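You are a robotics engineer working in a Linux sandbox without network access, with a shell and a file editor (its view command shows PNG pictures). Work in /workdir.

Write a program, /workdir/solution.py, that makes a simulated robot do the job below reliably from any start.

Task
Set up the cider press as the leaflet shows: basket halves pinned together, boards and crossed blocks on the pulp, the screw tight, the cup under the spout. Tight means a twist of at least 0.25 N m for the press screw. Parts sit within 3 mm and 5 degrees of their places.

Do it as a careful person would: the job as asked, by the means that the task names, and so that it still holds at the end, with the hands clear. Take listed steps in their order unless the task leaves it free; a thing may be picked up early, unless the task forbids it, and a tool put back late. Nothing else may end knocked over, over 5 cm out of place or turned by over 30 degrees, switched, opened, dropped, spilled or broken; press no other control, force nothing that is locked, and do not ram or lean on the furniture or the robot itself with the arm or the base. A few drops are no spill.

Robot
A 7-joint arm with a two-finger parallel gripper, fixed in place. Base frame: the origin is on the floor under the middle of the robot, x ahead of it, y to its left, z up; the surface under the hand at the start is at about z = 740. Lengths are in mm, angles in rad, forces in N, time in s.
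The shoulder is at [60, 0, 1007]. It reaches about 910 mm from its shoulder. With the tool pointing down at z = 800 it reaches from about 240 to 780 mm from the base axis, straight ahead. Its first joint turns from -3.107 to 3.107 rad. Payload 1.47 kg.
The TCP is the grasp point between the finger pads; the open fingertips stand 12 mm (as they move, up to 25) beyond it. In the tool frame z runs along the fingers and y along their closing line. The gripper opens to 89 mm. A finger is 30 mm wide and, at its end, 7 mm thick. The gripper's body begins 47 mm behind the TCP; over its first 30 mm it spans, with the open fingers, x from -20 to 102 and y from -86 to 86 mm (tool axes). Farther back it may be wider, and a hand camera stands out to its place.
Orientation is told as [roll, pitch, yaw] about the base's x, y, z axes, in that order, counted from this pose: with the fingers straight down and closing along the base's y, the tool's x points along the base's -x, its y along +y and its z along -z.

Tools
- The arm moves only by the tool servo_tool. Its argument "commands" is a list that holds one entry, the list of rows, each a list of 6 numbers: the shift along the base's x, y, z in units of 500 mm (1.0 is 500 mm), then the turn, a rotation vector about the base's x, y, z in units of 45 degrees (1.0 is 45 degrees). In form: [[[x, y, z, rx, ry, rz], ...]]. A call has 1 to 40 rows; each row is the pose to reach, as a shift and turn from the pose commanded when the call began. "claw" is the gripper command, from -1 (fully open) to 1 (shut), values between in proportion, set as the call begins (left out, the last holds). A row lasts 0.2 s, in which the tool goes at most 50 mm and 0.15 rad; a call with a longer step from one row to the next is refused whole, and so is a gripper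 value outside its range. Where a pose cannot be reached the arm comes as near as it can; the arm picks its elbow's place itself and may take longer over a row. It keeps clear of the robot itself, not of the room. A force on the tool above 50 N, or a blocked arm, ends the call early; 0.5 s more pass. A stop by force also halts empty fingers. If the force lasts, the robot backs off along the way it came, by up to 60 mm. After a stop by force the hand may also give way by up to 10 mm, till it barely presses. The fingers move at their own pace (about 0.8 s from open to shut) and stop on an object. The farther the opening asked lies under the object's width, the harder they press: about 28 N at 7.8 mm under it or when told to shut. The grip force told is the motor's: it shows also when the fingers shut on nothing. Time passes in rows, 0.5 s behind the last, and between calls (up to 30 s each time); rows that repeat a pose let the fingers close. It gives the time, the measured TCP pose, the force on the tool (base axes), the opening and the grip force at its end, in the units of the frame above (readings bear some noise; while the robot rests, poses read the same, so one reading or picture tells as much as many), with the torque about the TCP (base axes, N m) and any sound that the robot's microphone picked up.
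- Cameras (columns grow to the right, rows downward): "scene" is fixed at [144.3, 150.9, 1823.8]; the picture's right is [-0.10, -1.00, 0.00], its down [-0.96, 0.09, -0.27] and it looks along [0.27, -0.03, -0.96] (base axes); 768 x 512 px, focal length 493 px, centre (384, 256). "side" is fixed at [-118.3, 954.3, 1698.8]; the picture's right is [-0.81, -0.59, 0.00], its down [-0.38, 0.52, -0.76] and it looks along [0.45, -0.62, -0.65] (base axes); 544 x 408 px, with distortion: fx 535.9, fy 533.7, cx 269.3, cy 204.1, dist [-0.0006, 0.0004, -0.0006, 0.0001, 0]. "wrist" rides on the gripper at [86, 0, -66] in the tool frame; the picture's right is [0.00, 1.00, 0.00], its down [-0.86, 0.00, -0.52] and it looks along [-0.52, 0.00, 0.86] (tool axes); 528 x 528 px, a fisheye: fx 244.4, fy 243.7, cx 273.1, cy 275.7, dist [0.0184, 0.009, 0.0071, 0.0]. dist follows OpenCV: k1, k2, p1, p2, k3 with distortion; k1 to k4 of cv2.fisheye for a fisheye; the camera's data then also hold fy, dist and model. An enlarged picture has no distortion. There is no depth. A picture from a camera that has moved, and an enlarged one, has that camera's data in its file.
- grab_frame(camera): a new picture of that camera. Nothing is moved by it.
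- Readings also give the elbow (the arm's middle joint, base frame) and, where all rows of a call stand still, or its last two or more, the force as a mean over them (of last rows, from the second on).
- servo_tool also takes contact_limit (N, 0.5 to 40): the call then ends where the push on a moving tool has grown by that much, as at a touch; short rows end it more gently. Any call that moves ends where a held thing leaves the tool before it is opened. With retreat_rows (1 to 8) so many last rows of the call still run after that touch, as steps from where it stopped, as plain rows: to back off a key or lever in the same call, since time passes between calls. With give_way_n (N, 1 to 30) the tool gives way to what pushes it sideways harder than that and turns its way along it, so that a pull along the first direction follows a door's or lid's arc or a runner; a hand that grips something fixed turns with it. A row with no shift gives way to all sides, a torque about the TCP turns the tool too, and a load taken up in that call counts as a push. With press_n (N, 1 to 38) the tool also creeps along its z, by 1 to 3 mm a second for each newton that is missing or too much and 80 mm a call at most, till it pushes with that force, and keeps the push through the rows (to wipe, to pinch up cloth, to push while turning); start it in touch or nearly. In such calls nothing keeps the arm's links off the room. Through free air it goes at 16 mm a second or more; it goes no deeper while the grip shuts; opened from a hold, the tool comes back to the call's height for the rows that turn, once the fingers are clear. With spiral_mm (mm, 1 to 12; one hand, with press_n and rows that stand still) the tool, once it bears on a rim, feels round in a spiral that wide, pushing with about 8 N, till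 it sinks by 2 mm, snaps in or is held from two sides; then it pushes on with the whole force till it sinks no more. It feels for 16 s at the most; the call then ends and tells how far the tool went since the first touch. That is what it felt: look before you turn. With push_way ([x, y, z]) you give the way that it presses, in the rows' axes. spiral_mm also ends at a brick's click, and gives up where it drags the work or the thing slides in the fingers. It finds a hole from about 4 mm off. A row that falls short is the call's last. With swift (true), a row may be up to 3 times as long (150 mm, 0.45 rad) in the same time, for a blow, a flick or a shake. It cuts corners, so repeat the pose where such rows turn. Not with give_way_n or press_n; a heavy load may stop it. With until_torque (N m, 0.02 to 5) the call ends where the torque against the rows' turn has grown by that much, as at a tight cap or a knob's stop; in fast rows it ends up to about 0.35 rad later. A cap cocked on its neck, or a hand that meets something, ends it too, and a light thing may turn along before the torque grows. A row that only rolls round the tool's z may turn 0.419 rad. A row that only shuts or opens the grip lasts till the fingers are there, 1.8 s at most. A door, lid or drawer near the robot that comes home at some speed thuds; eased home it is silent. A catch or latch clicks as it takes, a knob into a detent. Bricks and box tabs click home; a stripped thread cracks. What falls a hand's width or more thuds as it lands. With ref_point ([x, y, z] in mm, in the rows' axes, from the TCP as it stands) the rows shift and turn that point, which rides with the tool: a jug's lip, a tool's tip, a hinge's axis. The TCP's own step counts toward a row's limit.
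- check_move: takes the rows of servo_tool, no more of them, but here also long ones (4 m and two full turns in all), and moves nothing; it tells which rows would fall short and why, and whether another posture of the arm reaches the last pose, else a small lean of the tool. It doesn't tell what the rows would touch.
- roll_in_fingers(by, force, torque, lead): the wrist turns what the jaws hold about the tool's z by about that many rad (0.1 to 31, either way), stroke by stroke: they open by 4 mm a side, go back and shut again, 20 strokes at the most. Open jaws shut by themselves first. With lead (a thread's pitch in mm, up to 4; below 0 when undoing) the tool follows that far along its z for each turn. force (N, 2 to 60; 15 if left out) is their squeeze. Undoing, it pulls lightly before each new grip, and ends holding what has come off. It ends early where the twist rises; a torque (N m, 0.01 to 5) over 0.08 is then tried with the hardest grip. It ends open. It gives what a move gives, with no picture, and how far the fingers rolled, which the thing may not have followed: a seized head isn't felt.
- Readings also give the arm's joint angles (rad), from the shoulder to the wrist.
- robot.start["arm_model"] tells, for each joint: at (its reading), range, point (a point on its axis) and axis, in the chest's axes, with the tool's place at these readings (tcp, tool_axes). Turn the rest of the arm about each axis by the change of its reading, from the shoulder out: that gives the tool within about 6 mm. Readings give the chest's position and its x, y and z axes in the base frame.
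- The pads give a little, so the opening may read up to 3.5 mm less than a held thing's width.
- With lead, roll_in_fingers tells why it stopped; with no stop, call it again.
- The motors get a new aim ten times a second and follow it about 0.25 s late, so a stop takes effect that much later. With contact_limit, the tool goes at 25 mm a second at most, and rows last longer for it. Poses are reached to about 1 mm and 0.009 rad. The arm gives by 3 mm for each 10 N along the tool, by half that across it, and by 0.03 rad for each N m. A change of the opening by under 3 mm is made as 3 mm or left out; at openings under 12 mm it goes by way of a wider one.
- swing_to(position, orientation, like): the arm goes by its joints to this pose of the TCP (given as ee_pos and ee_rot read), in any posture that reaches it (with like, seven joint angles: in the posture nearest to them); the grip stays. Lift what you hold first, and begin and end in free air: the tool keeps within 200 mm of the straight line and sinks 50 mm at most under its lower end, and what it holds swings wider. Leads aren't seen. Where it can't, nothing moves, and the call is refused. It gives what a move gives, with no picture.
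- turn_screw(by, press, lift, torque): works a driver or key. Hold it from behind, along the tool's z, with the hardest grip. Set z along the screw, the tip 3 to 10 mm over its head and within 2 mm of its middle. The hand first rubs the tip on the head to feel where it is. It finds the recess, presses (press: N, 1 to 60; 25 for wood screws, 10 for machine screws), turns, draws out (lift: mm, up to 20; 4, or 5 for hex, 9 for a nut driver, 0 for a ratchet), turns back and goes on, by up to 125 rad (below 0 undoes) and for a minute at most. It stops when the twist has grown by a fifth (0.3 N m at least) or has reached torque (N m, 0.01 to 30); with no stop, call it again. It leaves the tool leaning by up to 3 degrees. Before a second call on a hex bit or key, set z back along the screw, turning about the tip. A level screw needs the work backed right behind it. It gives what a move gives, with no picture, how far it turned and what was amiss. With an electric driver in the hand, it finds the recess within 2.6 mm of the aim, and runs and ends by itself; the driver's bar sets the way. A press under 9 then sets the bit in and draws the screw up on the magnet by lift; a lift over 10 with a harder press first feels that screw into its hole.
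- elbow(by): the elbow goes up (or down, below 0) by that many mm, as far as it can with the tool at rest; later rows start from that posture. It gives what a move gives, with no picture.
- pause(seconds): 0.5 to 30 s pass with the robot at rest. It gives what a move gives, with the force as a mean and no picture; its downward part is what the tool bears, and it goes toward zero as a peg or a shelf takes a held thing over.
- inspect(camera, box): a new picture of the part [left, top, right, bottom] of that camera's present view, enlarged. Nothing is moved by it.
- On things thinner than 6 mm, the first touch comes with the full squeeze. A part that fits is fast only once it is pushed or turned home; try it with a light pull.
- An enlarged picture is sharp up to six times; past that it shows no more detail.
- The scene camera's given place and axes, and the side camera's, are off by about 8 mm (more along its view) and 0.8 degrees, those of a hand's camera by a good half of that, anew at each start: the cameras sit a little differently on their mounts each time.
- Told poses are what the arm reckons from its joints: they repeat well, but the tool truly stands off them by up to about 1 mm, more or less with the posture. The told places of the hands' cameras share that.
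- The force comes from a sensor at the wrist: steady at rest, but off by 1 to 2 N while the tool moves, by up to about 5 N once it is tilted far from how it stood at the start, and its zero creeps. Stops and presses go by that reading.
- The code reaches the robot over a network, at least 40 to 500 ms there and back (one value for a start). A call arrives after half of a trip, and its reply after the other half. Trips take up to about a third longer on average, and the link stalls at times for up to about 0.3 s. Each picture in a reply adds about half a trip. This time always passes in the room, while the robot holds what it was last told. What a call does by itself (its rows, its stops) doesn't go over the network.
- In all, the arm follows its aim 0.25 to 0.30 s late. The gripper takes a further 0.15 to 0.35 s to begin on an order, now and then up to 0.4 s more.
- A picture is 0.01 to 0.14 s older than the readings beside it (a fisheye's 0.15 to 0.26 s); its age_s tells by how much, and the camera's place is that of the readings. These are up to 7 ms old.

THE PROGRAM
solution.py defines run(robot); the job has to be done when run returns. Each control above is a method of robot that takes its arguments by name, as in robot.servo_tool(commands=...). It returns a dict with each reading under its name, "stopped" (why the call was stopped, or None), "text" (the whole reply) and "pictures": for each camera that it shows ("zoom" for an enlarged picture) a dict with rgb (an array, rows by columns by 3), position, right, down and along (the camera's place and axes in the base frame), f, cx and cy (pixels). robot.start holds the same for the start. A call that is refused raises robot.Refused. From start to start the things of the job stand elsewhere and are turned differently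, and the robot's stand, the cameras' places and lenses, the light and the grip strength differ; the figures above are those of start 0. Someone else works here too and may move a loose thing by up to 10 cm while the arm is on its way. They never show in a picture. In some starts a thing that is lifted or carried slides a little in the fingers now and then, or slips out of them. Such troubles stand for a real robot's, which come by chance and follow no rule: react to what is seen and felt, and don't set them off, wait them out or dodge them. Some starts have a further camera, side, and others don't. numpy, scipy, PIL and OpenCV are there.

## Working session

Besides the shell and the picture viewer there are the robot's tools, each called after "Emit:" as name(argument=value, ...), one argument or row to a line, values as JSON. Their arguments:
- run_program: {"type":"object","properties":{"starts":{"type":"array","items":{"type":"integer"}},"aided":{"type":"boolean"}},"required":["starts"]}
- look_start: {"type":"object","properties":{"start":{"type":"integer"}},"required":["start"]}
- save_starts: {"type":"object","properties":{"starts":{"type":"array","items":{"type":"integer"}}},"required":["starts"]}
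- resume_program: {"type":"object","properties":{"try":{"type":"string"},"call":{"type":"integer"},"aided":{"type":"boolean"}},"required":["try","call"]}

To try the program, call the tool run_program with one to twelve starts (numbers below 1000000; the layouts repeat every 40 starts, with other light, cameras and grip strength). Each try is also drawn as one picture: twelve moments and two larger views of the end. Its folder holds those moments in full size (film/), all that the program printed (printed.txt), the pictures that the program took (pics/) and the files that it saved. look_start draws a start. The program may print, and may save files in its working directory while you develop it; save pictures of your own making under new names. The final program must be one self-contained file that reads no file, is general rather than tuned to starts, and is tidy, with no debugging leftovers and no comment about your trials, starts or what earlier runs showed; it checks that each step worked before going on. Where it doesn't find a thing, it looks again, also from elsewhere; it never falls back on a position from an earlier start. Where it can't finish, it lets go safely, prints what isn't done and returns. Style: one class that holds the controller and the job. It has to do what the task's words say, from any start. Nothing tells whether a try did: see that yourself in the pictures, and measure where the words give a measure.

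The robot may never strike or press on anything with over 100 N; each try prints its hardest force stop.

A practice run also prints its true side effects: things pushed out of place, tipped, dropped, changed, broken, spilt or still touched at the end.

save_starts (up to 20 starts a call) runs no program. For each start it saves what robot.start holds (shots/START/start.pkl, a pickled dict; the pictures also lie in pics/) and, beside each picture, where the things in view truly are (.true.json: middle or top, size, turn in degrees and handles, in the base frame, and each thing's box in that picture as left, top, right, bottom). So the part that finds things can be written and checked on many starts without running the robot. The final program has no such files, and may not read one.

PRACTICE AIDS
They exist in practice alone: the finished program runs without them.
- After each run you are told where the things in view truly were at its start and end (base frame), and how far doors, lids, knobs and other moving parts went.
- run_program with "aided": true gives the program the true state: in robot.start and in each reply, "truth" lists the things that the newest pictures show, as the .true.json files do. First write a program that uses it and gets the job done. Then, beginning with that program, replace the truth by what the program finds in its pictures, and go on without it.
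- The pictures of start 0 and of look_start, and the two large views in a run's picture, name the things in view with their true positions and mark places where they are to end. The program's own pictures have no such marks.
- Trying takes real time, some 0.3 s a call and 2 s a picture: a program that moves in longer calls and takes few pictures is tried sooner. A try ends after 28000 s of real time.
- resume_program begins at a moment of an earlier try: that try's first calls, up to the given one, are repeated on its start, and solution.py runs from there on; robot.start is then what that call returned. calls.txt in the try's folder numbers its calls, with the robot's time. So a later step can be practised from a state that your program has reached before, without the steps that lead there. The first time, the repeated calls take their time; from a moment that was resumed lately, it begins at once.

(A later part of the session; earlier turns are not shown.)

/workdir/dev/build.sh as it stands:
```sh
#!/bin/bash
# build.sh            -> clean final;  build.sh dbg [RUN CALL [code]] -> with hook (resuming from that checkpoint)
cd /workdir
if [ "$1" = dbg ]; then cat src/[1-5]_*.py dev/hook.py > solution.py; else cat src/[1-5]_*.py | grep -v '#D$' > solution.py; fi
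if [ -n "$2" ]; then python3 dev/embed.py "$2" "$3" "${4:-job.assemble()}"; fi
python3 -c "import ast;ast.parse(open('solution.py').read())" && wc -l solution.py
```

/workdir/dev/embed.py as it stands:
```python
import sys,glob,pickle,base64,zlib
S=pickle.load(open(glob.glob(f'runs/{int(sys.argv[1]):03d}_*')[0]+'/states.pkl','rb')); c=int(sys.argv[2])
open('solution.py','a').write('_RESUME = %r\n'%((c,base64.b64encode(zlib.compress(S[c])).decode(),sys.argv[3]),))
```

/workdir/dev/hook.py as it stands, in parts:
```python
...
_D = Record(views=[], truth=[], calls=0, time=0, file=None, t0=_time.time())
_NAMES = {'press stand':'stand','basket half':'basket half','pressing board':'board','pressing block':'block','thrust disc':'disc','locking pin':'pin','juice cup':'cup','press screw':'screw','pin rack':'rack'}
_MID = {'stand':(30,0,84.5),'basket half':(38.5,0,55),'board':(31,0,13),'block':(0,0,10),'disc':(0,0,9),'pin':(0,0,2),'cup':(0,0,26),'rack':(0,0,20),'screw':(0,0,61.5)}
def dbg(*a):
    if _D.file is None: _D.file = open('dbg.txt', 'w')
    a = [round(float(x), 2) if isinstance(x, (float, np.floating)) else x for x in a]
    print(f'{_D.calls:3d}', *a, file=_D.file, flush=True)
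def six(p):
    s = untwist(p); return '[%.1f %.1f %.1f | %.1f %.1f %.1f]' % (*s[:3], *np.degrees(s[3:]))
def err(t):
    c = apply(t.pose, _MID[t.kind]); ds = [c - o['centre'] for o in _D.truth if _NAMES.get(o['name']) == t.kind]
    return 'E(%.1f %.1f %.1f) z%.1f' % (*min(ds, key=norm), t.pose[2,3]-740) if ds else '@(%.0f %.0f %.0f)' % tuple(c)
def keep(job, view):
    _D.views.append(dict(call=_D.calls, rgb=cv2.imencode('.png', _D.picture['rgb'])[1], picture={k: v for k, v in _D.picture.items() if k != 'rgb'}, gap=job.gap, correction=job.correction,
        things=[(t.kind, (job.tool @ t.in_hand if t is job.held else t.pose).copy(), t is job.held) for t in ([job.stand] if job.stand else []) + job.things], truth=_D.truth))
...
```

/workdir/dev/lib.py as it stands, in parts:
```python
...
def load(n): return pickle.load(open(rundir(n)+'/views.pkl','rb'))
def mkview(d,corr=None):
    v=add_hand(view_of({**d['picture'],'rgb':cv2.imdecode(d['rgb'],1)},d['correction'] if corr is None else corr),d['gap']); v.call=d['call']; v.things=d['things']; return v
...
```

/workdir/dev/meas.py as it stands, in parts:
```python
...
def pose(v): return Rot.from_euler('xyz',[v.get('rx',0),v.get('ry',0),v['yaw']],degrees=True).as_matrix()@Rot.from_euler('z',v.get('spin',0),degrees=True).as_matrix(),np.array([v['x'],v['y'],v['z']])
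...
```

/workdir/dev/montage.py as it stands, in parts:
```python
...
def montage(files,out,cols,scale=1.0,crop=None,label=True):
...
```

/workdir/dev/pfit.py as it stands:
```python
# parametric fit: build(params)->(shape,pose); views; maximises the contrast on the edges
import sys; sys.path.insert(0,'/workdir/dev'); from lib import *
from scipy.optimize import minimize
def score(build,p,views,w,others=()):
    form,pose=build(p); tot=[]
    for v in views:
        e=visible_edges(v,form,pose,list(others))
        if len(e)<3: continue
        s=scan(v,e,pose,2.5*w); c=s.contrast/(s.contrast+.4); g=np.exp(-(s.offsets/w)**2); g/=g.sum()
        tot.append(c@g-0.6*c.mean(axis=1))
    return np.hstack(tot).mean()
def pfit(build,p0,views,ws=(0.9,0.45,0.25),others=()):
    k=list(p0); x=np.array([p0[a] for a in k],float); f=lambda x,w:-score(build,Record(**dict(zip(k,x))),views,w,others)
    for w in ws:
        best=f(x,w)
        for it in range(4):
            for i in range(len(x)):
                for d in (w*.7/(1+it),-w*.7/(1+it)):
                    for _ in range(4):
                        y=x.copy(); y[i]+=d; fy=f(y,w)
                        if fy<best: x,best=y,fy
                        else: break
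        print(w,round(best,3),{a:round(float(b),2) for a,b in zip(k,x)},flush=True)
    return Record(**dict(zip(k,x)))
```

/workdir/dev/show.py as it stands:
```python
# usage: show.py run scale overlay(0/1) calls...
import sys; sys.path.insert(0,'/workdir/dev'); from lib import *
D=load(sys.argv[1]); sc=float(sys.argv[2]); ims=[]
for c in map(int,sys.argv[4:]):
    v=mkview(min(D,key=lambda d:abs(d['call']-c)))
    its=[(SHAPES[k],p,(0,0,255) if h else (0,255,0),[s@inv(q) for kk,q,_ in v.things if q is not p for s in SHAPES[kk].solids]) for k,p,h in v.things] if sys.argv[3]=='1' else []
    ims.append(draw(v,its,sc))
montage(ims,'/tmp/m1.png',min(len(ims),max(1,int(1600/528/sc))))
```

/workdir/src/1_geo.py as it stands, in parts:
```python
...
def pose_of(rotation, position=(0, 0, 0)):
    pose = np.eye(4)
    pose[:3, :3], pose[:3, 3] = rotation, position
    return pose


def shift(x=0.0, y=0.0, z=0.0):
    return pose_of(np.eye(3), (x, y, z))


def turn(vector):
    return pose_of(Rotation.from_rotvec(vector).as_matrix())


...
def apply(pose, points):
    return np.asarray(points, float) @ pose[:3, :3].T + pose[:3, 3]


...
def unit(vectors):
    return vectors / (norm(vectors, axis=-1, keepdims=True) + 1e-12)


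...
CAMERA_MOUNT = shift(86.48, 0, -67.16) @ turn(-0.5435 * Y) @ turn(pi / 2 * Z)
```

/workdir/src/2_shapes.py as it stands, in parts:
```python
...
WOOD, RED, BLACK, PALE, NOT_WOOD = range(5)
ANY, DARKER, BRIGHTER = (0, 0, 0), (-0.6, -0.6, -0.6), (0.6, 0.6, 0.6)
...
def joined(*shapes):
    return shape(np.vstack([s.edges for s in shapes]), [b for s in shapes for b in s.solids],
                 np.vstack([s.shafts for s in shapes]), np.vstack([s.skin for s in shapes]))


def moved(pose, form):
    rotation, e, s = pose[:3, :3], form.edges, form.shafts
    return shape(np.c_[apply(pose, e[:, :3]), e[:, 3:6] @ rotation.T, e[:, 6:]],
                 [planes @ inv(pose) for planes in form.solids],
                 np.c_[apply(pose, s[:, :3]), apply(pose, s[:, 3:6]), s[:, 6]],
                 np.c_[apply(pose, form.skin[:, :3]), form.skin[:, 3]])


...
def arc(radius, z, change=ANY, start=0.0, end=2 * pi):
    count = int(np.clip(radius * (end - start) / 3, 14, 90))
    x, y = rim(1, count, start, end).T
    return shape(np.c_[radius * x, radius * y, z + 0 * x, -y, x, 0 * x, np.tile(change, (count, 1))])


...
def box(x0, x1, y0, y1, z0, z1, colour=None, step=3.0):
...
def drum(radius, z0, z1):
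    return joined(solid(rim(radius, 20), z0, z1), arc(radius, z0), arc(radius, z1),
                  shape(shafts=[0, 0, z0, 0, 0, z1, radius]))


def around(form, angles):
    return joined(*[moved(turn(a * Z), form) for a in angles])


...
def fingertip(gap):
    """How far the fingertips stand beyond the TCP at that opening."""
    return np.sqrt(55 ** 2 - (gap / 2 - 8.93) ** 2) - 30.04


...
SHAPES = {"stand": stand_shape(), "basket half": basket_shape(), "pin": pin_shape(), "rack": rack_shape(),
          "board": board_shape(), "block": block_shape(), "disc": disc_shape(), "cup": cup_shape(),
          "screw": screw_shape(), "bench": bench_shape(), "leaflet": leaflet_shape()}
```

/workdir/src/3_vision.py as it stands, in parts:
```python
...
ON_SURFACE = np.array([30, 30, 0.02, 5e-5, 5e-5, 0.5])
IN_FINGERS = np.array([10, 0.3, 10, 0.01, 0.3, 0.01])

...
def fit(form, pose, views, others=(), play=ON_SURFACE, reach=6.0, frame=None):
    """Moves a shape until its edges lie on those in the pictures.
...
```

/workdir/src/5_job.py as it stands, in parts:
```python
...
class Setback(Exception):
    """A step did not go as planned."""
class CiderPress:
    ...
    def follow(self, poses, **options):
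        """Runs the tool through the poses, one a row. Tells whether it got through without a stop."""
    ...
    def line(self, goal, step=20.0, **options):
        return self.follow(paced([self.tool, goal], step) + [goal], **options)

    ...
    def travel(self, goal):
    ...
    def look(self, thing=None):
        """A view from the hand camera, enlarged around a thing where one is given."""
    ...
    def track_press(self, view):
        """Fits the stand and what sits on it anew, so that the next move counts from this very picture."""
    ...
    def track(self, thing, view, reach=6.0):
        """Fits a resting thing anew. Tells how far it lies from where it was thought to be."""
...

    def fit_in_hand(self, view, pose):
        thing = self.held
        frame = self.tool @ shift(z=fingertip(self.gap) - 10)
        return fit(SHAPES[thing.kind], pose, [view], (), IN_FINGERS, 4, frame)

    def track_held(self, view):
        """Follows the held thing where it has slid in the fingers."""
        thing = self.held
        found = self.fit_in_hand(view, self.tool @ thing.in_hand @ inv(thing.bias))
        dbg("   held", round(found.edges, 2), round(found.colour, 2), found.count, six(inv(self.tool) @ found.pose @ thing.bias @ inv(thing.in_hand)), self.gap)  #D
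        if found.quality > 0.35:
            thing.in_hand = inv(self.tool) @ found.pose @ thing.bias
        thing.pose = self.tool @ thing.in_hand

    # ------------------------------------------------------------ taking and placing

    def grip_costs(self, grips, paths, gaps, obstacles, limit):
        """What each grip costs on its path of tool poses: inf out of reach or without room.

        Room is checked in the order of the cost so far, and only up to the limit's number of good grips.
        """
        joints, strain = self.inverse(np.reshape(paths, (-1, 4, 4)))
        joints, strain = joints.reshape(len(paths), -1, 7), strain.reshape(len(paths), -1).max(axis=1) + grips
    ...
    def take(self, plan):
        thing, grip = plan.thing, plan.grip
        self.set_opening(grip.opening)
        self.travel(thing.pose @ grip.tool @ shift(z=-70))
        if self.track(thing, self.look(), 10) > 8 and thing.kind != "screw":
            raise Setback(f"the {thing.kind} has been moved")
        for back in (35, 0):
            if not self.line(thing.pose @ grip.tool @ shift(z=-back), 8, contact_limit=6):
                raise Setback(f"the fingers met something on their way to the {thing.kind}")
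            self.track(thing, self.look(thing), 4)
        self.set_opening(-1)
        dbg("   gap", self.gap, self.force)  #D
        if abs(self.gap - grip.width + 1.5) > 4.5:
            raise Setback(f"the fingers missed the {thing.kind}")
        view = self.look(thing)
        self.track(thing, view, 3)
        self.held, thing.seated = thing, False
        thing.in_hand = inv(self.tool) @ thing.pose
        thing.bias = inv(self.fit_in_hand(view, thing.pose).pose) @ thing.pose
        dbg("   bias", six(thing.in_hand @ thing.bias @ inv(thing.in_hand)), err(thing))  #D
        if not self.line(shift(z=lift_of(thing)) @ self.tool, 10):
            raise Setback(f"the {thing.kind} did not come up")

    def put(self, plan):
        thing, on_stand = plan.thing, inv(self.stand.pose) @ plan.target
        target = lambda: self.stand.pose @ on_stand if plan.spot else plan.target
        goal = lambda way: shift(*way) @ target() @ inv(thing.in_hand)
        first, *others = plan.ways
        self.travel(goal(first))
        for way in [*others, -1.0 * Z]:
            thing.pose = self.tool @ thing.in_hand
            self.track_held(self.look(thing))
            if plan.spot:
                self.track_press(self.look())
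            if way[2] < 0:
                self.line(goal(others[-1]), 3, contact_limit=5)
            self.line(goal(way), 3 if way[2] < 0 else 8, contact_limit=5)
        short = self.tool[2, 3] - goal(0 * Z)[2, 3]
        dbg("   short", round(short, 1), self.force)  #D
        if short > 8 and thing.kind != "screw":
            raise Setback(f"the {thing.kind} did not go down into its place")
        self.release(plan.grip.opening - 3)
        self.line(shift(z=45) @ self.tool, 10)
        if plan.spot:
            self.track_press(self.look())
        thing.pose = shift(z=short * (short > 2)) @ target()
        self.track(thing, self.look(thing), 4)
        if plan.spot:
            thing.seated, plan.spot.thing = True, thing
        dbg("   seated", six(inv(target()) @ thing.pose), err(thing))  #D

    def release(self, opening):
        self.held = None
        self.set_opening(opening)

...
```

View /tmp/m1.png

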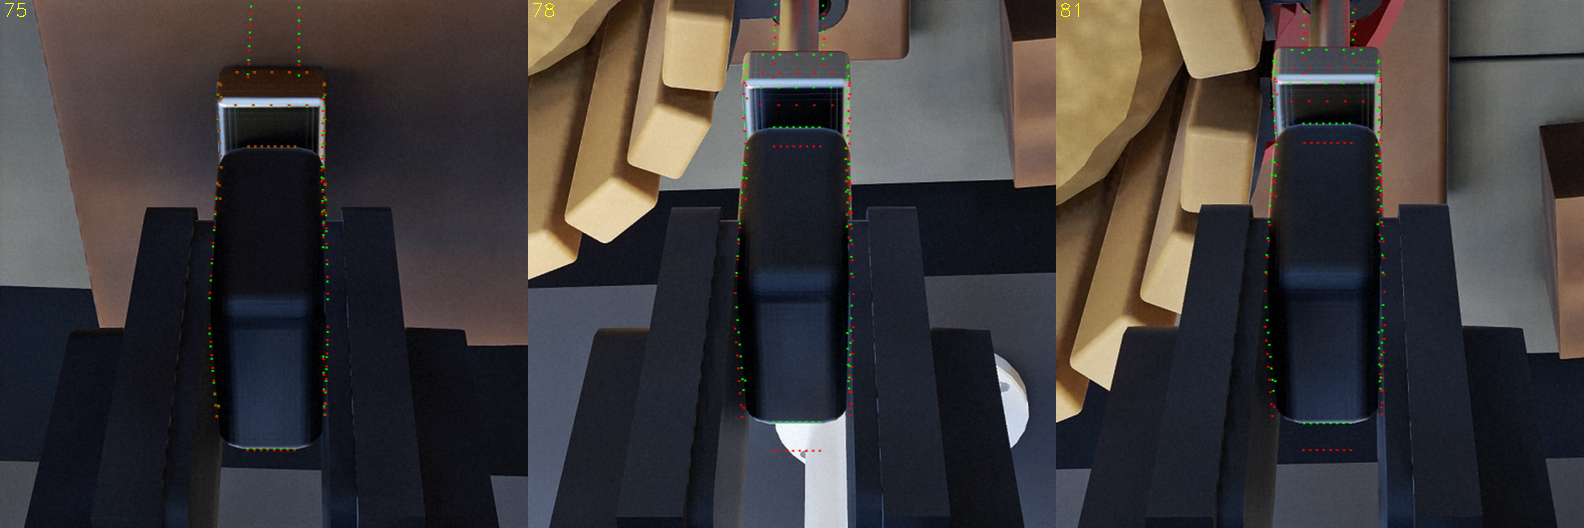

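```bash
cd /workdir && cat > /tmp/a.py <<'EOF3'
import sys; sys.path.insert(0,'/workdir/dev'); from lib import *
D={d['call']:d for d in load(12)}
for c in (73,75,78,79,81,82):
    v=mkview(D[c]); T=v.told@inv(CAMERA_MOUNT)
    o=min([o for o in D[c]['truth'] if o['name']=='locking pin'],key=lambda o:norm(o['centre']-T[:3,3]))
    print(c,{k:o[k] for k in o if k not in('box','name')},apply(inv(T),o['centre']))
EOF3
python3 /tmp/a.py; sed -n 74,78p runs/012_start0/calls.txt | cut -c1-250
```

```text
73 {'centre': [296.0, -62.0, 782.0], 'size': [12.0, 36.0, 56.0], 'yaw': -86.0, 'tilt': 0, 'foot_top_z': [754.0, 810.0]} [ 5.63 -0.86 40.19]
75 {'centre': [296.0, -62.0, 782.0], 'size': [12.0, 36.0, 56.0], 'yaw': -87.0, 'tilt': 0, 'foot_top_z': [754.0, 810.0]} [ 5.52 -0.87 40.28]
78 {'centre': [472.0, 23.0, 972.0], 'size': [12.0, 36.0, 56.0], 'yaw': -93.0, 'tilt': 0, 'foot_top_z': [944.0, 1000.0]} [ 6.08 -0.55 43.77]
79 {'centre': [472.0, 23.0, 972.0], 'size': [12.0, 36.0, 56.0], 'yaw': -93.0, 'tilt': 0, 'foot_top_z': [944.0, 1000.0]} [ 6.16 -0.58 43.65]
81 {'centre': [475.0, 23.0, 955.0], 'size': [12.0, 36.0, 56.0], 'yaw': -92.0, 'tilt': 9, 'foot_top_z': [924.0, 985.0]} [ 6.19 -0.71 42.81]
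82 {'centre': [475.0, 23.0, 955.0], 'size': [12.0, 36.0, 56.0], 'yaw': -92.0, 'tilt': 9, 'foot_top_z': [924.0, 985.0]} [ 6.11 -0.71 42.73]
74 172.1 s servo_tool
75 172.3 s inspect
76 175.4 s servo_tool
77 178.5 s servo_tool
78 178.7 s inspect
```

```bash
cd /workdir
python3 - <<'EOF1'
s=open('src/5_job.py').read()
a=s.index("    def fit_in_hand("); b=s.index("    # ------------------------------------------------------------ taking and placing")
s=s[:a]+'''    def fit_in_hand(self, view, pose):
        """Fits the held thing, which may have slid down between the pads or swung about their middle."""
        closing = self.tool[:3, 1]
        across = unit(np.cross(closing, Z))
        frame = pose_of(np.c_[across, closing, np.cross(across, closing)], apply(self.tool, [0, 0, fingertip(self.gap) - 7]))
        return fit(SHAPES[self.held.kind], pose, [view], (), IN_FINGERS, 6, frame)

    def track_held(self):
        """Follows the held thing where it has slid in the fingers."""
        thing = self.held
        if self.gap < thing.grip_gap - 4:
            self.held = None
            raise Setback(f"the {thing.kind} has slipped out")
        thing.pose = self.tool @ thing.in_hand
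        view = self.look(thing)
        found = self.fit_in_hand(view, self.tool @ thing.in_hand @ inv(thing.bias))
        dbg("   held", round(found.edges, 2), round(found.colour, 2), found.count, six(inv(self.tool) @ found.pose @ thing.bias @ inv(thing.in_hand)), self.gap, hand_err(self, found.pose @ thing.bias))  #D
        if found.quality > 0.35:
            thing.in_hand = inv(self.tool) @ found.pose @ thing.bias
        thing.pose = self.tool @ thing.in_hand

'''+s[b:]
a=s.index("    def put(self, plan):"); b=s.index("    def release(self")
s=s[:a]+'''    def aim(self, plan):
        """Where the thing is to go by the latest pictures: a pin goes by the eyes of the basket halves."""
        if not plan.spot:
            return plan.target
        target = self.stand.pose @ plan.on_stand
        if plan.thing.kind == "pin":
            eyes = np.vstack([apply(inv(target) @ half.thing.pose, [[12, -83, 98], [12, 83, 98]]) for half in self.steps[0][1]])
            back, front = sorted(eyes[norm(eyes, axis=1) < 40], key=lambda eye: eye[1])
            dbg("   eyes", back, front)  #D
            target = target @ shift(*(back + front)[:2] / 2) @ turn(np.arctan2(*(front - back)[:2] * [-1, 1]) * Z)
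        return target

    def lower(self, plan, ways):
        """Brings the held thing in along its way and down. Tells how high above its place it has stopped."""
        thing = plan.thing
        goal = lambda way: shift(*way) @ self.aim(plan) @ inv(thing.in_hand)
        for way in ways:
            self.track_held()
            if plan.spot:
                self.track_press(self.look())
            self.line(goal(way), 8, contact_limit=5)
        self.line(goal(-1.5 * Z), 3, contact_limit=5)
        self.track_held()
        if thing.kind in ("pin", "screw") and (thing.pose - self.aim(plan))[2, 3] > 3 and plan.spot:
            self.follow([self.tool] * 3, press_n=10, spiral_mm=4, push_way=[0, 0, -1])
            self.track_held()
        return (thing.pose - self.aim(plan))[2, 3]

    def put(self, plan):
        thing, plan.on_stand = plan.thing, inv(self.stand.pose) @ plan.target
        self.travel(shift(*plan.ways[0]) @ self.aim(plan) @ inv(thing.in_hand))
        short = self.lower(plan, [*plan.ways[1:], plan.ways[-1]])
        dbg("   short", round(short, 1), self.force, err(thing))  #D
        if short > 8 and thing.kind != "screw":
            raise Setback(f"the {thing.kind} did not go down into its place")
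        self.release(plan.grip.opening - 3)
        self.line(shift(z=45) @ self.tool, 10)
        if plan.spot:
            self.track_press(self.look())
        thing.pose = shift(z=short * (short > 2)) @ self.aim(plan)
        self.track(thing, self.look(thing), 4)
        if plan.spot:
            thing.seated, plan.spot.thing = True, thing
        dbg("   seated", six(inv(self.aim(plan)) @ thing.pose), err(thing))  #D

'''+s[b:]
s=s.replace('''        self.held, thing.seated = thing, False
''','''        self.held, thing.seated, thing.grip_gap = thing, False, self.gap
''')
s=s.replace('''six(thing.in_hand @ thing.bias @ inv(thing.in_hand)), err(thing))  #D''','''six(thing.in_hand @ thing.bias @ inv(thing.in_hand)), err(thing), hand_err(self, thing.pose, True))  #D''')
open('src/5_job.py','w').write(s)
s=open('src/3_vision.py').read()
s=s.replace("IN_FINGERS = np.array([10, 0.3, 10, 0.01, 0.3, 0.01])","IN_FINGERS = np.array([0.7, 0.3, 10, 0.01, 0.1, 0.01])")
open('src/3_vision.py','w').write(s)
s=open('dev/hook.py').read()
s=s.replace("def keep(job",'''def hand_err(job, pose, first=False):
    t = job.held; c = apply(pose, _MID[t.kind]); os_ = [o for o in _D.truth if _NAMES.get(o['name']) == t.kind]
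    if not os_: return ''
    o = min(os_, key=lambda o: norm(o['centre'] - c)); h = apply(inv(job.tool), o['centre']); mine = apply(inv(job.tool), c)
    if first: _D.h0 = h; _D.m0 = mine; return ''
    return 'T(%.1f %.1f %.1f) M(%.1f %.1f %.1f) tilt %s/%.0f' % (*(h - _D.h0), *(mine - _D.m0), o['tilt'], np.degrees(np.arccos(min(1, pose[2, 2]))))
def keep(job''')
open('dev/hook.py','w').write(s)
EOF1
dev/build.sh dbg 12 65
```

```text
1332 solution.py
```

Emit:
resume_program(
  try="012_start0",
  call=65,
  aided=true,
)

```text
start 0: the program ran to its end; ended at 247 s after 47 calls; force stops 0; side effects: press pin1 is still touched; picture: runs/014_start0/film.png
truly, at the start (base frame, mm): press stand middle [441.0, 106.0, 824.0], turned -90.0 degrees; basket half middle [553.0, 370.0, 795.0], turned -90.0 degrees; pressing board middle [441.0, 405.0, 753.0], turned -133.0 degrees; basket half middle [679.0, -233.0, 795.0], turned -64.0 degrees; pressing board middle [516.0, -227.0, 753.0], turned 152.0 degrees; pressing block middle [259.0, 143.0, 750.0], turned -165.0 degrees; pressing block middle [305.0, 283.0, 750.0], turned -133.0 degrees; pressing block middle [321.0, 364.0, 750.0], turned -67.0 degrees; pressing block middle [274.0, 458.0, 750.0], turned -12.0 degrees; thrust disc middle [436.0, -90.0, 749.0], turned -27.0 degrees; locking pin middle [296.0, -62.0, 782.0], turned -86.0 degrees; locking pin middle [300.0, -117.0, 782.0], turned -86.0 degrees; juice cup middle [403.0, 288.0, 766.0], turned -169.0 degrees; press screw middle [315.0, -277.0, 758.0], turned 84.0 degrees; pin rack middle [301.0, -127.0, 760.0], turned -86.0 degrees
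truly, at the end (base frame, mm): press stand middle [441.0, 106.0, 824.0], turned -90.0 degrees; basket half middle [510.0, 106.0, 879.0], turned -90.0 degrees; pressing board middle [441.0, 405.0, 753.0], turned -133.0 degrees; basket half middle [433.0, 107.0, 881.0], turned 91.0 degrees; pressing board middle [516.0, -227.0, 753.0], turned 152.0 degrees; pressing block middle [259.0, 143.0, 750.0], turned -165.0 degrees; pressing block middle [305.0, 283.0, 750.0], turned -133.0 degrees; pressing block middle [321.0, 364.0, 750.0], turned -67.0 degrees; pressing block middle [274.0, 458.0, 750.0], turned -12.0 degrees; thrust disc middle [436.0, -90.0, 749.0], turned -27.0 degrees; locking pin middle [474.0, 24.0, 926.0], turned -98.0 degrees; locking pin middle [473.0, 188.0, 950.0], turned -92.0 degrees; juice cup middle [403.0, 288.0, 766.0], turned -169.0 degrees; press screw middle [315.0, -277.0, 758.0], turned 84.0 degrees; leaflet middle [715.0, 287.0, 873.0], turned -93.0 degrees; pin rack middle [301.0, -127.0, 760.0], turned -86.0 degrees
EXC Setback('the pin did not go down into its place')
```

```bash
cd /workdir && cut -c1-250 runs/014_*/dbg.txt | grep -v '^  *File\|\^\^'
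```

```text
 65 CHECKPOINT
 65 plan pin  [1.2  1.2  1.23 1.23]
 65    grip pin [0.0 3.8 42.6 | -7.9 -7.9 -89.8] 22 1.23 to [0.0 83.0 182.0 | 0.0 0.0 90.0]
 69    track pin 0.89 1.0 120 [-0.5 0.8 0.0 | 0.0 0.0 2.9]
 71    track pin 1.0 1.0 122 [1.1 -0.1 0.0 | -0.0 -0.0 1.8]
 73    track pin 1.0 1.0 98 [-0.0 -0.1 -0.0 | 0.0 -0.0 0.4]
 74    gap 12.0 [-0.3 -0.2  0.4]
 75    track pin 0.98 1.0 97 [-0.2 -0.0 -0.0 | 0.0 -0.0 -0.3]
 75    bias [0.6 0.0 0.0 | 0.1 -1.5 -0.0] E(-1.4 -0.6 0.0) z40.0 
 76    eyes [ -0.29 -10.69  -0.  ] [-0.   12.16 -0.  ]
 78    held 0.92 1.0 114 [0.8 -0.0 2.9 | -0.2 -1.8 0.1] 12.0 T(0.5 0.6 2.6) M(-0.5 0.1 3.0) tilt 1/2
 79    press 0.74 953 [0.6 -0.6 0.0 | 0.0 -0.0 -0.0]
 79    eyes [ -0.29 -10.69  -0.  ] [-0.   12.16 -0.  ]
 81    held 0.94 1.0 114 [-0.1 -0.0 0.3 | 0.1 -0.2 -0.1] 12.0 T(0.2 0.2 2.3) M(-0.8 0.1 3.2) tilt 2/0
 82    press 0.73 912 [-0.0 0.1 0.0 | 0.0 -0.0 0.0]
 82    eyes [ -0.29 -10.69  -0.  ] [-0.   12.16 -0.  ]
 83    eyes [ -0.29 -10.69  -0.  ] [-0.   12.16 -0.  ]
 84    stop stopped in row 7: the force on the tool changed by of 18 [-2.7 -0.7 -26.2 | 0.2 0.2 -0.0] [-0.8  0.   0.9]
 85    held 0.96 1.0 114 [-0.6 0.0 -0.0 | 0.1 1.2 -0.1] 12.0 T(0.5 0.3 1.8) M(-0.4 0.0 3.2) tilt 2/1
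 85    eyes [ -0.29 -10.69  -0.  ] [-0.   12.16 -0.  ]
 86    TEXT time: 195.3; ee_pos: [474.6, 25.8, 967.5]; ee_rot: [0.037, -0.15, 3.115]; ft_force: [-0.5, -0.3, 1.0]; mean force: [-0.87, -0.61, 6.7]; wrist_torque: [0.02, -0.03, 0.0]; finger_gap: 12.0; finger_force: 27.9; joint angles: [0.103, -0.056, 
 86    stop stopped in row 3: it sank and bears again, or is h of 3 [3.9 -3.4 25.3 | -1.9 -1.0 0.3] [-0.5 -0.3  1. ]
 87    held 0.87 1.0 111 [-0.5 -0.0 -0.3 | -0.2 0.7 0.1] 12.0 T(0.2 0.5 2.2) M(-0.3 0.2 2.9) tilt 3/2
 87    eyes [ -0.29 -10.69  -0.  ] [-0.   12.16 -0.  ]
 87    short -0.6 [-0.5 -0.3  1. ] E(-2.0 -0.1 -0.6) z181.4
 90    press 0.6 893 [-1.0 -0.3 0.0 | 0.0 -0.0 0.5]
 90    eyes [ -0.29 -10.69  -0.  ] [-0.   12.16 -0.  ]
 91    track pin 0.98 0.92 98 [-0.7 -0.6 -0.0 | -0.0 0.0 -0.6]
 91    eyes [ -0.29 -10.69  -0.  ] [-0.   12.16 -0.  ]
 91    seated [-0.7 -0.6 -0.0 | -0.0 0.0 -0.6] E(-1.2 -0.6 0.0) z182.0
 91 CHECKPOINT
 91 plan pin  [1.2]
 91    grip pin [0.0 3.8 42.6 | -7.9 -7.9 -89.8] 22 1.2 to [0.0 -83.0 182.0 | 0.0 0.0 90.0]
 94    track pin 0.83 0.97 128 [-1.2 -0.9 0.0 | 0.0 0.0 0.5]
 96    track pin 1.0 1.0 100 [0.5 1.4 -0.0 | 0.0 -0.0 -0.5]
 98    track pin 0.99 1.0 100 [0.1 -0.1 0.0 | 0.0 -0.0 0.4]
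 99    gap 12.0 [-0.1 -0.1  0.5]
100    track pin 1.0 1.0 105 [-0.2 -0.0 -0.0 | 0.0 -0.0 -0.4]
100    bias [-1.1 0.1 -0.7 | 0.1 3.4 -0.0] E(-1.6 -0.6 0.0) z40.0 
101    eyes [ -0.28 -11.23  -0.  ] [ 0.   11.24 -0.  ]
103    held 0.89 0.99 113 [-0.2 -0.1 0.5 | -0.1 -0.0 0.1] 12.0 T(0.1 -0.4 0.3) M(-0.2 0.0 0.5) tilt 0/0
104    press 0.69 1012 [-0.4 0.2 -0.0 | 0.0 -0.0 -0.1]
104    eyes [ -0.28 -11.23  -0.  ] [ 0.   11.24 -0.  ]
106    held 0.93 1.0 114 [-0.3 -0.1 0.1 | -0.1 0.2 0.0] 12.0 T(-0.0 0.2 0.1) M(-0.3 0.0 0.6) tilt 0/0
107    press 0.72 968 [0.0 -0.2 -0.0 | -0.0 -0.0 0.0]
107    eyes [ -0.28 -11.23  -0.  ] [ 0.   11.24 -0.  ]
108    eyes [ -0.28 -11.23  -0.  ] [ 0.   11.24 -0.  ]
109    stop stopped in row 7: the force on the tool changed by of 17 [-4.2 -0.6 -26.4 | -0.0 -0.1 -0.3] [-0.5 -0.1  0.8]
110    held 0.92 1.0 116 [-0.6 -0.0 -0.0 | -0.2 1.3 0.1] 12.0 T(-0.3 -0.7 0.0) M(-0.0 0.1 0.5) tilt 1/1
110    eyes [ -0.28 -11.23  -0.  ] [ 0.   11.24 -0.  ]
111    TEXT time: 246.3; ee_pos: [476.9, 188.1, 989.8]; ee_rot: [-0.002, -0.176, 3.116]; ft_force: [-1.2, -0.9, 7.6]; mean force: [-0.59, -0.23, 7.99]; wrist_torque: [-0.08, 0.14, 0.01]; finger_gap: 12.0; finger_force: 27.7; joint angles: [0.204, 0.0
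112    held 0.92 1.0 120 [-0.5 -0.1 -0.2 | -0.1 1.0 0.0] 12.0 T(-0.6 0.4 -0.3) M(0.2 0.2 0.3) tilt 0/2
112    eyes [ -0.28 -11.23  -0.  ] [ 0.   11.24 -0.  ]
112    short 25.3 [-1.2 -0.9  7.6] E(-1.0 -0.2 -0.7) z207.3
112 Traceback (most recent call last):
    exec(_RESUME[2])
    self.install(kind, spots)
    self.carry_out(self.choose(kind, free))
    self.put(plan)
    raise Setback(f"the {thing.kind} did not go down into its place")
<run_path>.Setback: the pin did not go down into its place

112 END time 246.3 real 71 cpu 3
```

```bash
cd /workdir && python3 dev/show.py 14 1 0 81 85 87 91 110 112
```

```text
(no output)
```

View /tmp/m1.png

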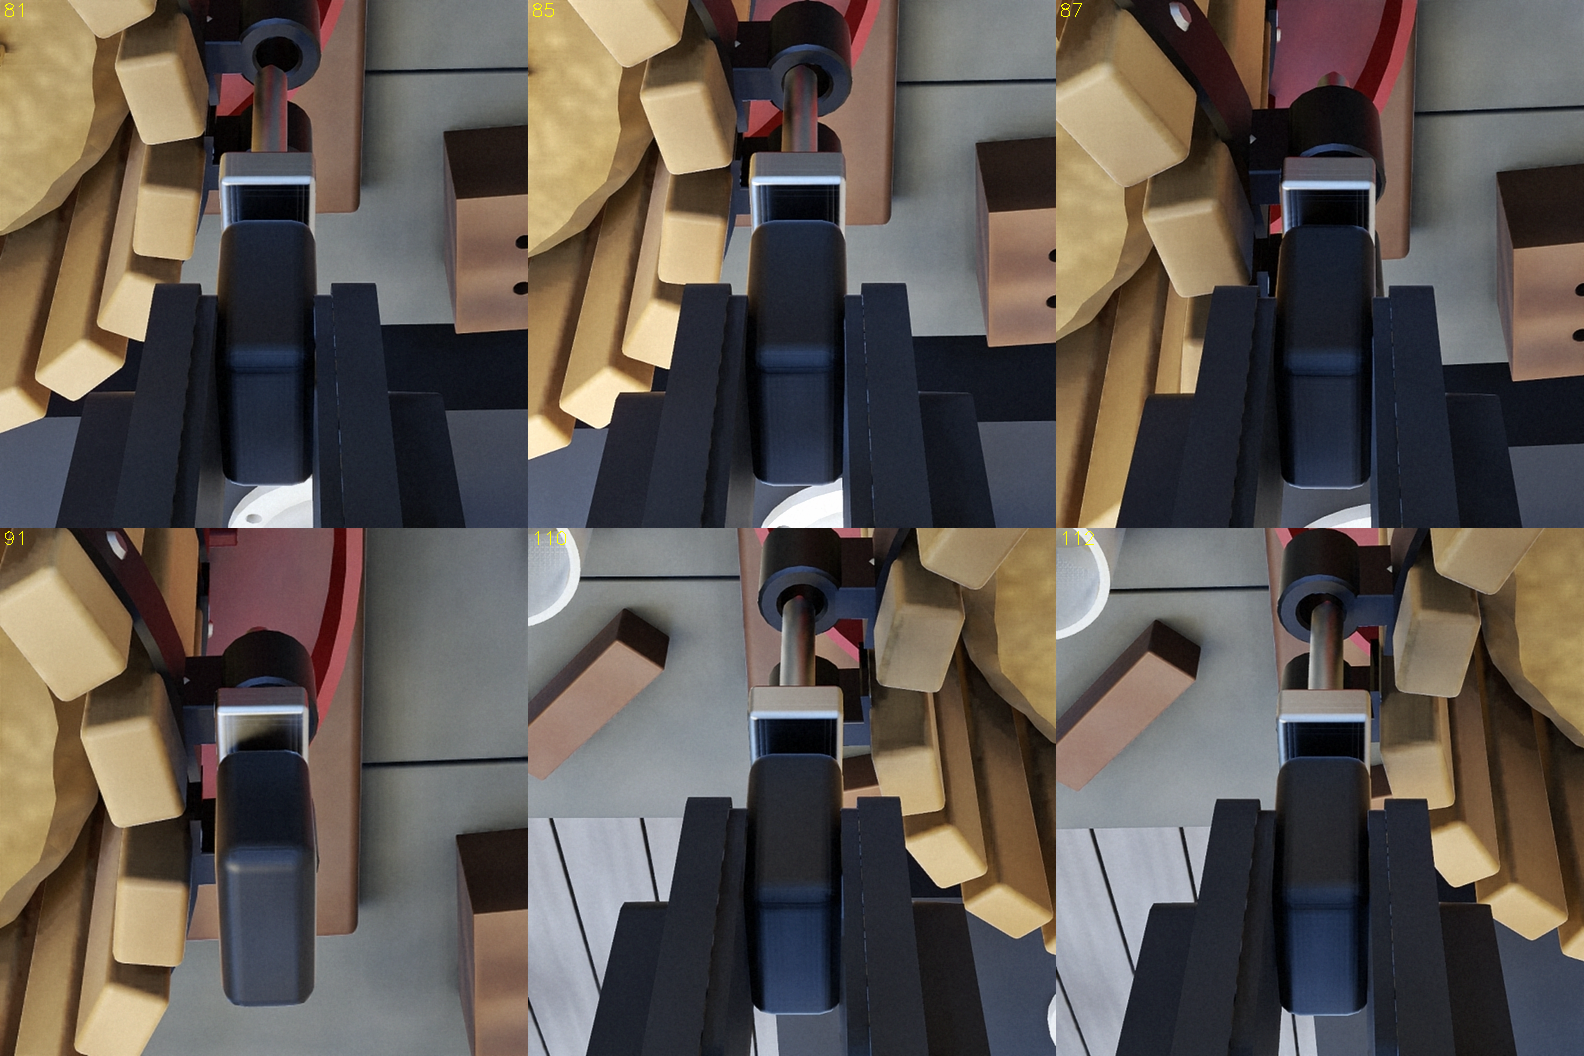

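```bash
cd /workdir && dev/build.sh dbg 12 65 "
SHAPES['eyes']=box(-28,28,-22,22,-14,12)
for y,vs in ((83,((pi/2,0.0,170),(-pi/2,0.9,150),(pi,0.8,150),(-pi/2+.7,0.9,150))),(-83,((-pi/2,0.0,170),(pi/2,0.9,150),(pi,0.8,150),(pi/2-.7,0.9,150)))):
  e=Record(kind='eyes',pose=job.stand.pose@shift(0,y,182))
  for yaw,sl,d in vs:
    try:
        job.travel(job.vantage(e.pose[:3,3],yaw,sl,d)); job.look(e)
    except Setback as x: dbg(x)
"
```

```text
1332 solution.py
```

Emit:
resume_program(
  try="012_start0",
  call=65,
)

```text
start 0: the program ran to its end; ended at 204 s after 18 calls; force stops 0; side effects: none; picture: runs/015_start0/film.png
truly, at the start (base frame, mm): press stand middle [441.0, 106.0, 824.0], turned -90.0 degrees; basket half middle [553.0, 370.0, 795.0], turned -90.0 degrees; pressing board middle [441.0, 405.0, 753.0], turned -133.0 degrees; basket half middle [679.0, -233.0, 795.0], turned -64.0 degrees; pressing board middle [516.0, -227.0, 753.0], turned 152.0 degrees; pressing block middle [259.0, 143.0, 750.0], turned -165.0 degrees; pressing block middle [305.0, 283.0, 750.0], turned -133.0 degrees; pressing block middle [321.0, 364.0, 750.0], turned -67.0 degrees; pressing block middle [274.0, 458.0, 750.0], turned -12.0 degrees; thrust disc middle [436.0, -90.0, 749.0], turned -27.0 degrees; locking pin middle [296.0, -62.0, 782.0], turned -86.0 degrees; locking pin middle [300.0, -117.0, 782.0], turned -86.0 degrees; juice cup middle [403.0, 288.0, 766.0], turned -169.0 degrees; press screw middle [315.0, -277.0, 758.0], turned 84.0 degrees; pin rack middle [301.0, -127.0, 760.0], turned -86.0 degrees
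truly, at the end (base frame, mm): press stand middle [441.0, 106.0, 824.0], turned -90.0 degrees; basket half middle [509.0, 105.0, 879.0], turned -90.0 degrees; pressing board middle [441.0, 405.0, 753.0], turned -133.0 degrees; basket half middle [433.0, 107.0, 879.0], turned 90.0 degrees; pressing board middle [516.0, -227.0, 753.0], turned 152.0 degrees; pressing block middle [259.0, 143.0, 750.0], turned -165.0 degrees; pressing block middle [305.0, 283.0, 750.0], turned -133.0 degrees; pressing block middle [321.0, 364.0, 750.0], turned -67.0 degrees; pressing block middle [274.0, 458.0, 750.0], turned -12.0 degrees; thrust disc middle [436.0, -90.0, 749.0], turned -27.0 degrees; locking pin middle [296.0, -62.0, 782.0], turned -86.0 degrees; locking pin middle [300.0, -117.0, 782.0], turned -86.0 degrees; juice cup middle [403.0, 288.0, 766.0], turned -169.0 degrees; press screw middle [315.0, -277.0, 758.0], turned 84.0 degrees; leaflet middle [715.0, 287.0, 873.0], turned -93.0 degrees; pin rack middle [301.0, -127.0, 760.0], turned -86.0 degrees
```

```bash
cd /workdir && cut -c1-200 runs/015_*/dbg.txt | tail -4; python3 -c "
import sys; sys.path.insert(0,'dev'); from lib import *
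print(*[d['call'] for d in load(15)])" > /tmp/c; cat /tmp/c; python3 dev/show.py 15 0.75 1 $(cat /tmp/c)
```

```text
 83 END time 203.2 real 27 cpu 1
69 71 73 75 77 79 81 83
```

View /tmp/m1.png

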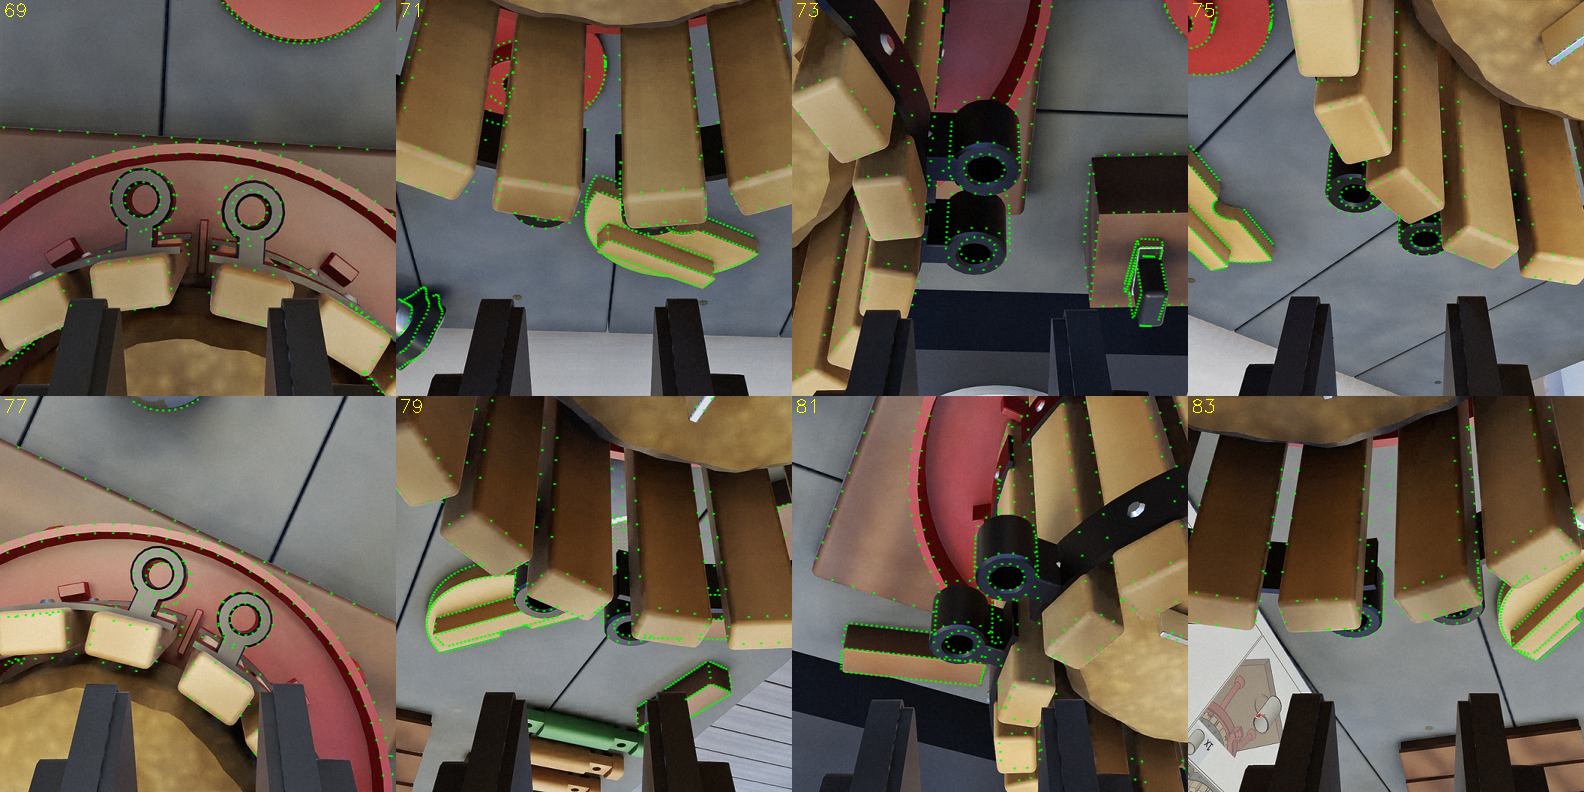

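```bash
cd /workdir && cat > /tmp/a.py <<'EOF3'
import sys; sys.path.insert(0,'/workdir/dev'); from pfit import *
V=[mkview(d) for d in load(15)]; H=[p for k,p,h in V[0].things if k=='basket half']; S=V[0].things[0][1]
H=[inv(S)@h for h in H]; print([six(h) for h in H])
ST=moved(S,SHAPES['stand']).solids
def half(p):
    staves = around(box(p.ri, p.ro, -p.w, p.w, 0, p.h, WOOD, 4), (np.arange(10) - 4.5) * radians(17.66+p.pitch/5))
    eye = joined(drum(p.er, p.e0, p.e1), arc(p.ei, p.e1, BRIGHTER))
    return joined(staves, moved(shift(p.ex, p.ey), eye), moved(shift(p.ex, -p.ey), eye))
def build(p):
    h=half(p); return joined(moved(H[0]@shift(p.x0,p.y0)@turn(p.a0/70*Z),h),moved(H[1]@shift(p.x1,p.y1)@turn(p.a1/70*Z),h)),S
p0=dict(x0=0,y0=0,a0=0,x1=0,y1=0,a1=0,ri=62.2,ro=71.9,w=7.7,h=109.3,pitch=0,er=6.7,e0=84.5,e1=98,ei=3.8,ex=12,ey=83)
for rep in range(2):
    f,q=build(Record(**p0))
    for v in V:
        r=fit(f,q,[v],ST,play=np.array([3,3,3,1e-4,1e-4,1e-4]),reach=2); v.pose=q@inv(r.pose)@v.pose; print((r.pose-q)[:3,3].round(1),end=' ')
    p0=pfit(build,p0,V,(0.4,0.25)[rep:rep+1],ST).__dict__
p=Record(**p0); print(six(H[0]@shift(p.x0,p.y0)@turn(p.a0/70*Z)),six(H[1]@shift(p.x1,p.y1)@turn(p.a1/70*Z)))
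EOF3
time python3 /tmp/a.py
```

```text
['[-1.0 -0.3 84.0 | 0.0 0.0 0.2]', '[0.3 0.1 84.0 | 0.0 -0.0 -179.7]']
[ 0.1 -0.1  1.5] [-0.2  2.1  1.8] [0.1 0.1 0.8] [-0.9  0.3  0.1] [-1.2  0.8  0.7] [ 0.2 -0.5  0.9] [0.5 0.1 1.3] [-0.4 -0.7  1. ] 0.4 -0.3 {'x0': 0.37, 'y0': -0.65, 'a0': 0.07, 'x1': 0.19, 'y1': -0.28, 'a1': 0.0, 'ri': 62.48, 'ro': 71.85, 'w': 7.42, 'h': 109.72, 'pitch': 0.07, 'er': 6.49, 'e0': 84.92, 'e1': 98.05, 'ei': 3.36, 'ex': 12.19, 'ey': 83.12}
[-0.2  0.1  0.8] [-0.  -0.5 -0.4] [ 0.2 -0.   0.1] [-0.1  0.   0.1] [ 0.4 -0.6  0.7] [-0.1  0.  -0.3] [-0.3  0.2 -0.5] [ 0.1  0.6 -0.9] 0.25 -0.316 {'x0': 0.4, 'y0': -0.65, 'a0': 0.08, 'x1': 0.24, 'y1': -0.29, 'a1': 0.04, 'ri': 62.28, 'ro': 71.85, 'w': 7.42, 'h': 109.84, 'pitch': 0.03, 'er': 6.64, 'e0': 85.24, 'e1': 98.02, 'ei': 3.33, 'ex': 12.19, 'ey': 83.03}
[-0.6 -1.0 84.0 | 0.0 0.0 0.3] [0.1 0.4 84.0 | 0.0 -0.0 -179.6]
real	0m9.231s
user	0m9.702s
sys	0m0.131s
```

```bash
cd /workdir && cat > /tmp/a.py <<'EOF3'
import sys; sys.path.insert(0,'/workdir/dev'); from lib import *
def crop(run,c,box,sc=3,g=0.6):
    d=[d for d in load(run) if d['call']==c][0]; im=cv2.imdecode(d['rgb'],1)[box[1]:box[1]+170,box[0]:box[0]+170,::-1]; im=(255*(im/255.)**g).astype(np.uint8)
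    v=mkview(d); print(v.focal[0]); return cv2.resize(im,None,fx=sc,fy=sc,interpolation=cv2.INTER_CUBIC)
montage([crop(15,69,(105,185)),crop(14,81,(190,0)),crop(14,87,(190,40))],'/tmp/m1.png',3)
D={d['call']:d for d in load(15)}; v=mkview(D[69]); S=v.things[0][1]; print('mm/px',((apply(S,[12,83,182])-v.pose[:3,3])@v.pose[:3,2])/v.focal[0]/3)
D={d['call']:d for d in load(14)}; v=mkview(D[81]); print('mm/px',((apply(S,[-12,83,195])-v.pose[:3,3])@v.pose[:3,2])/v.focal[0]/3)
EOF3
python3 /tmp/a.py
```

```text
1108.4
1055.2
1045.6
mm/px 0.05315236058225916
mm/px 0.04863055098937146
```

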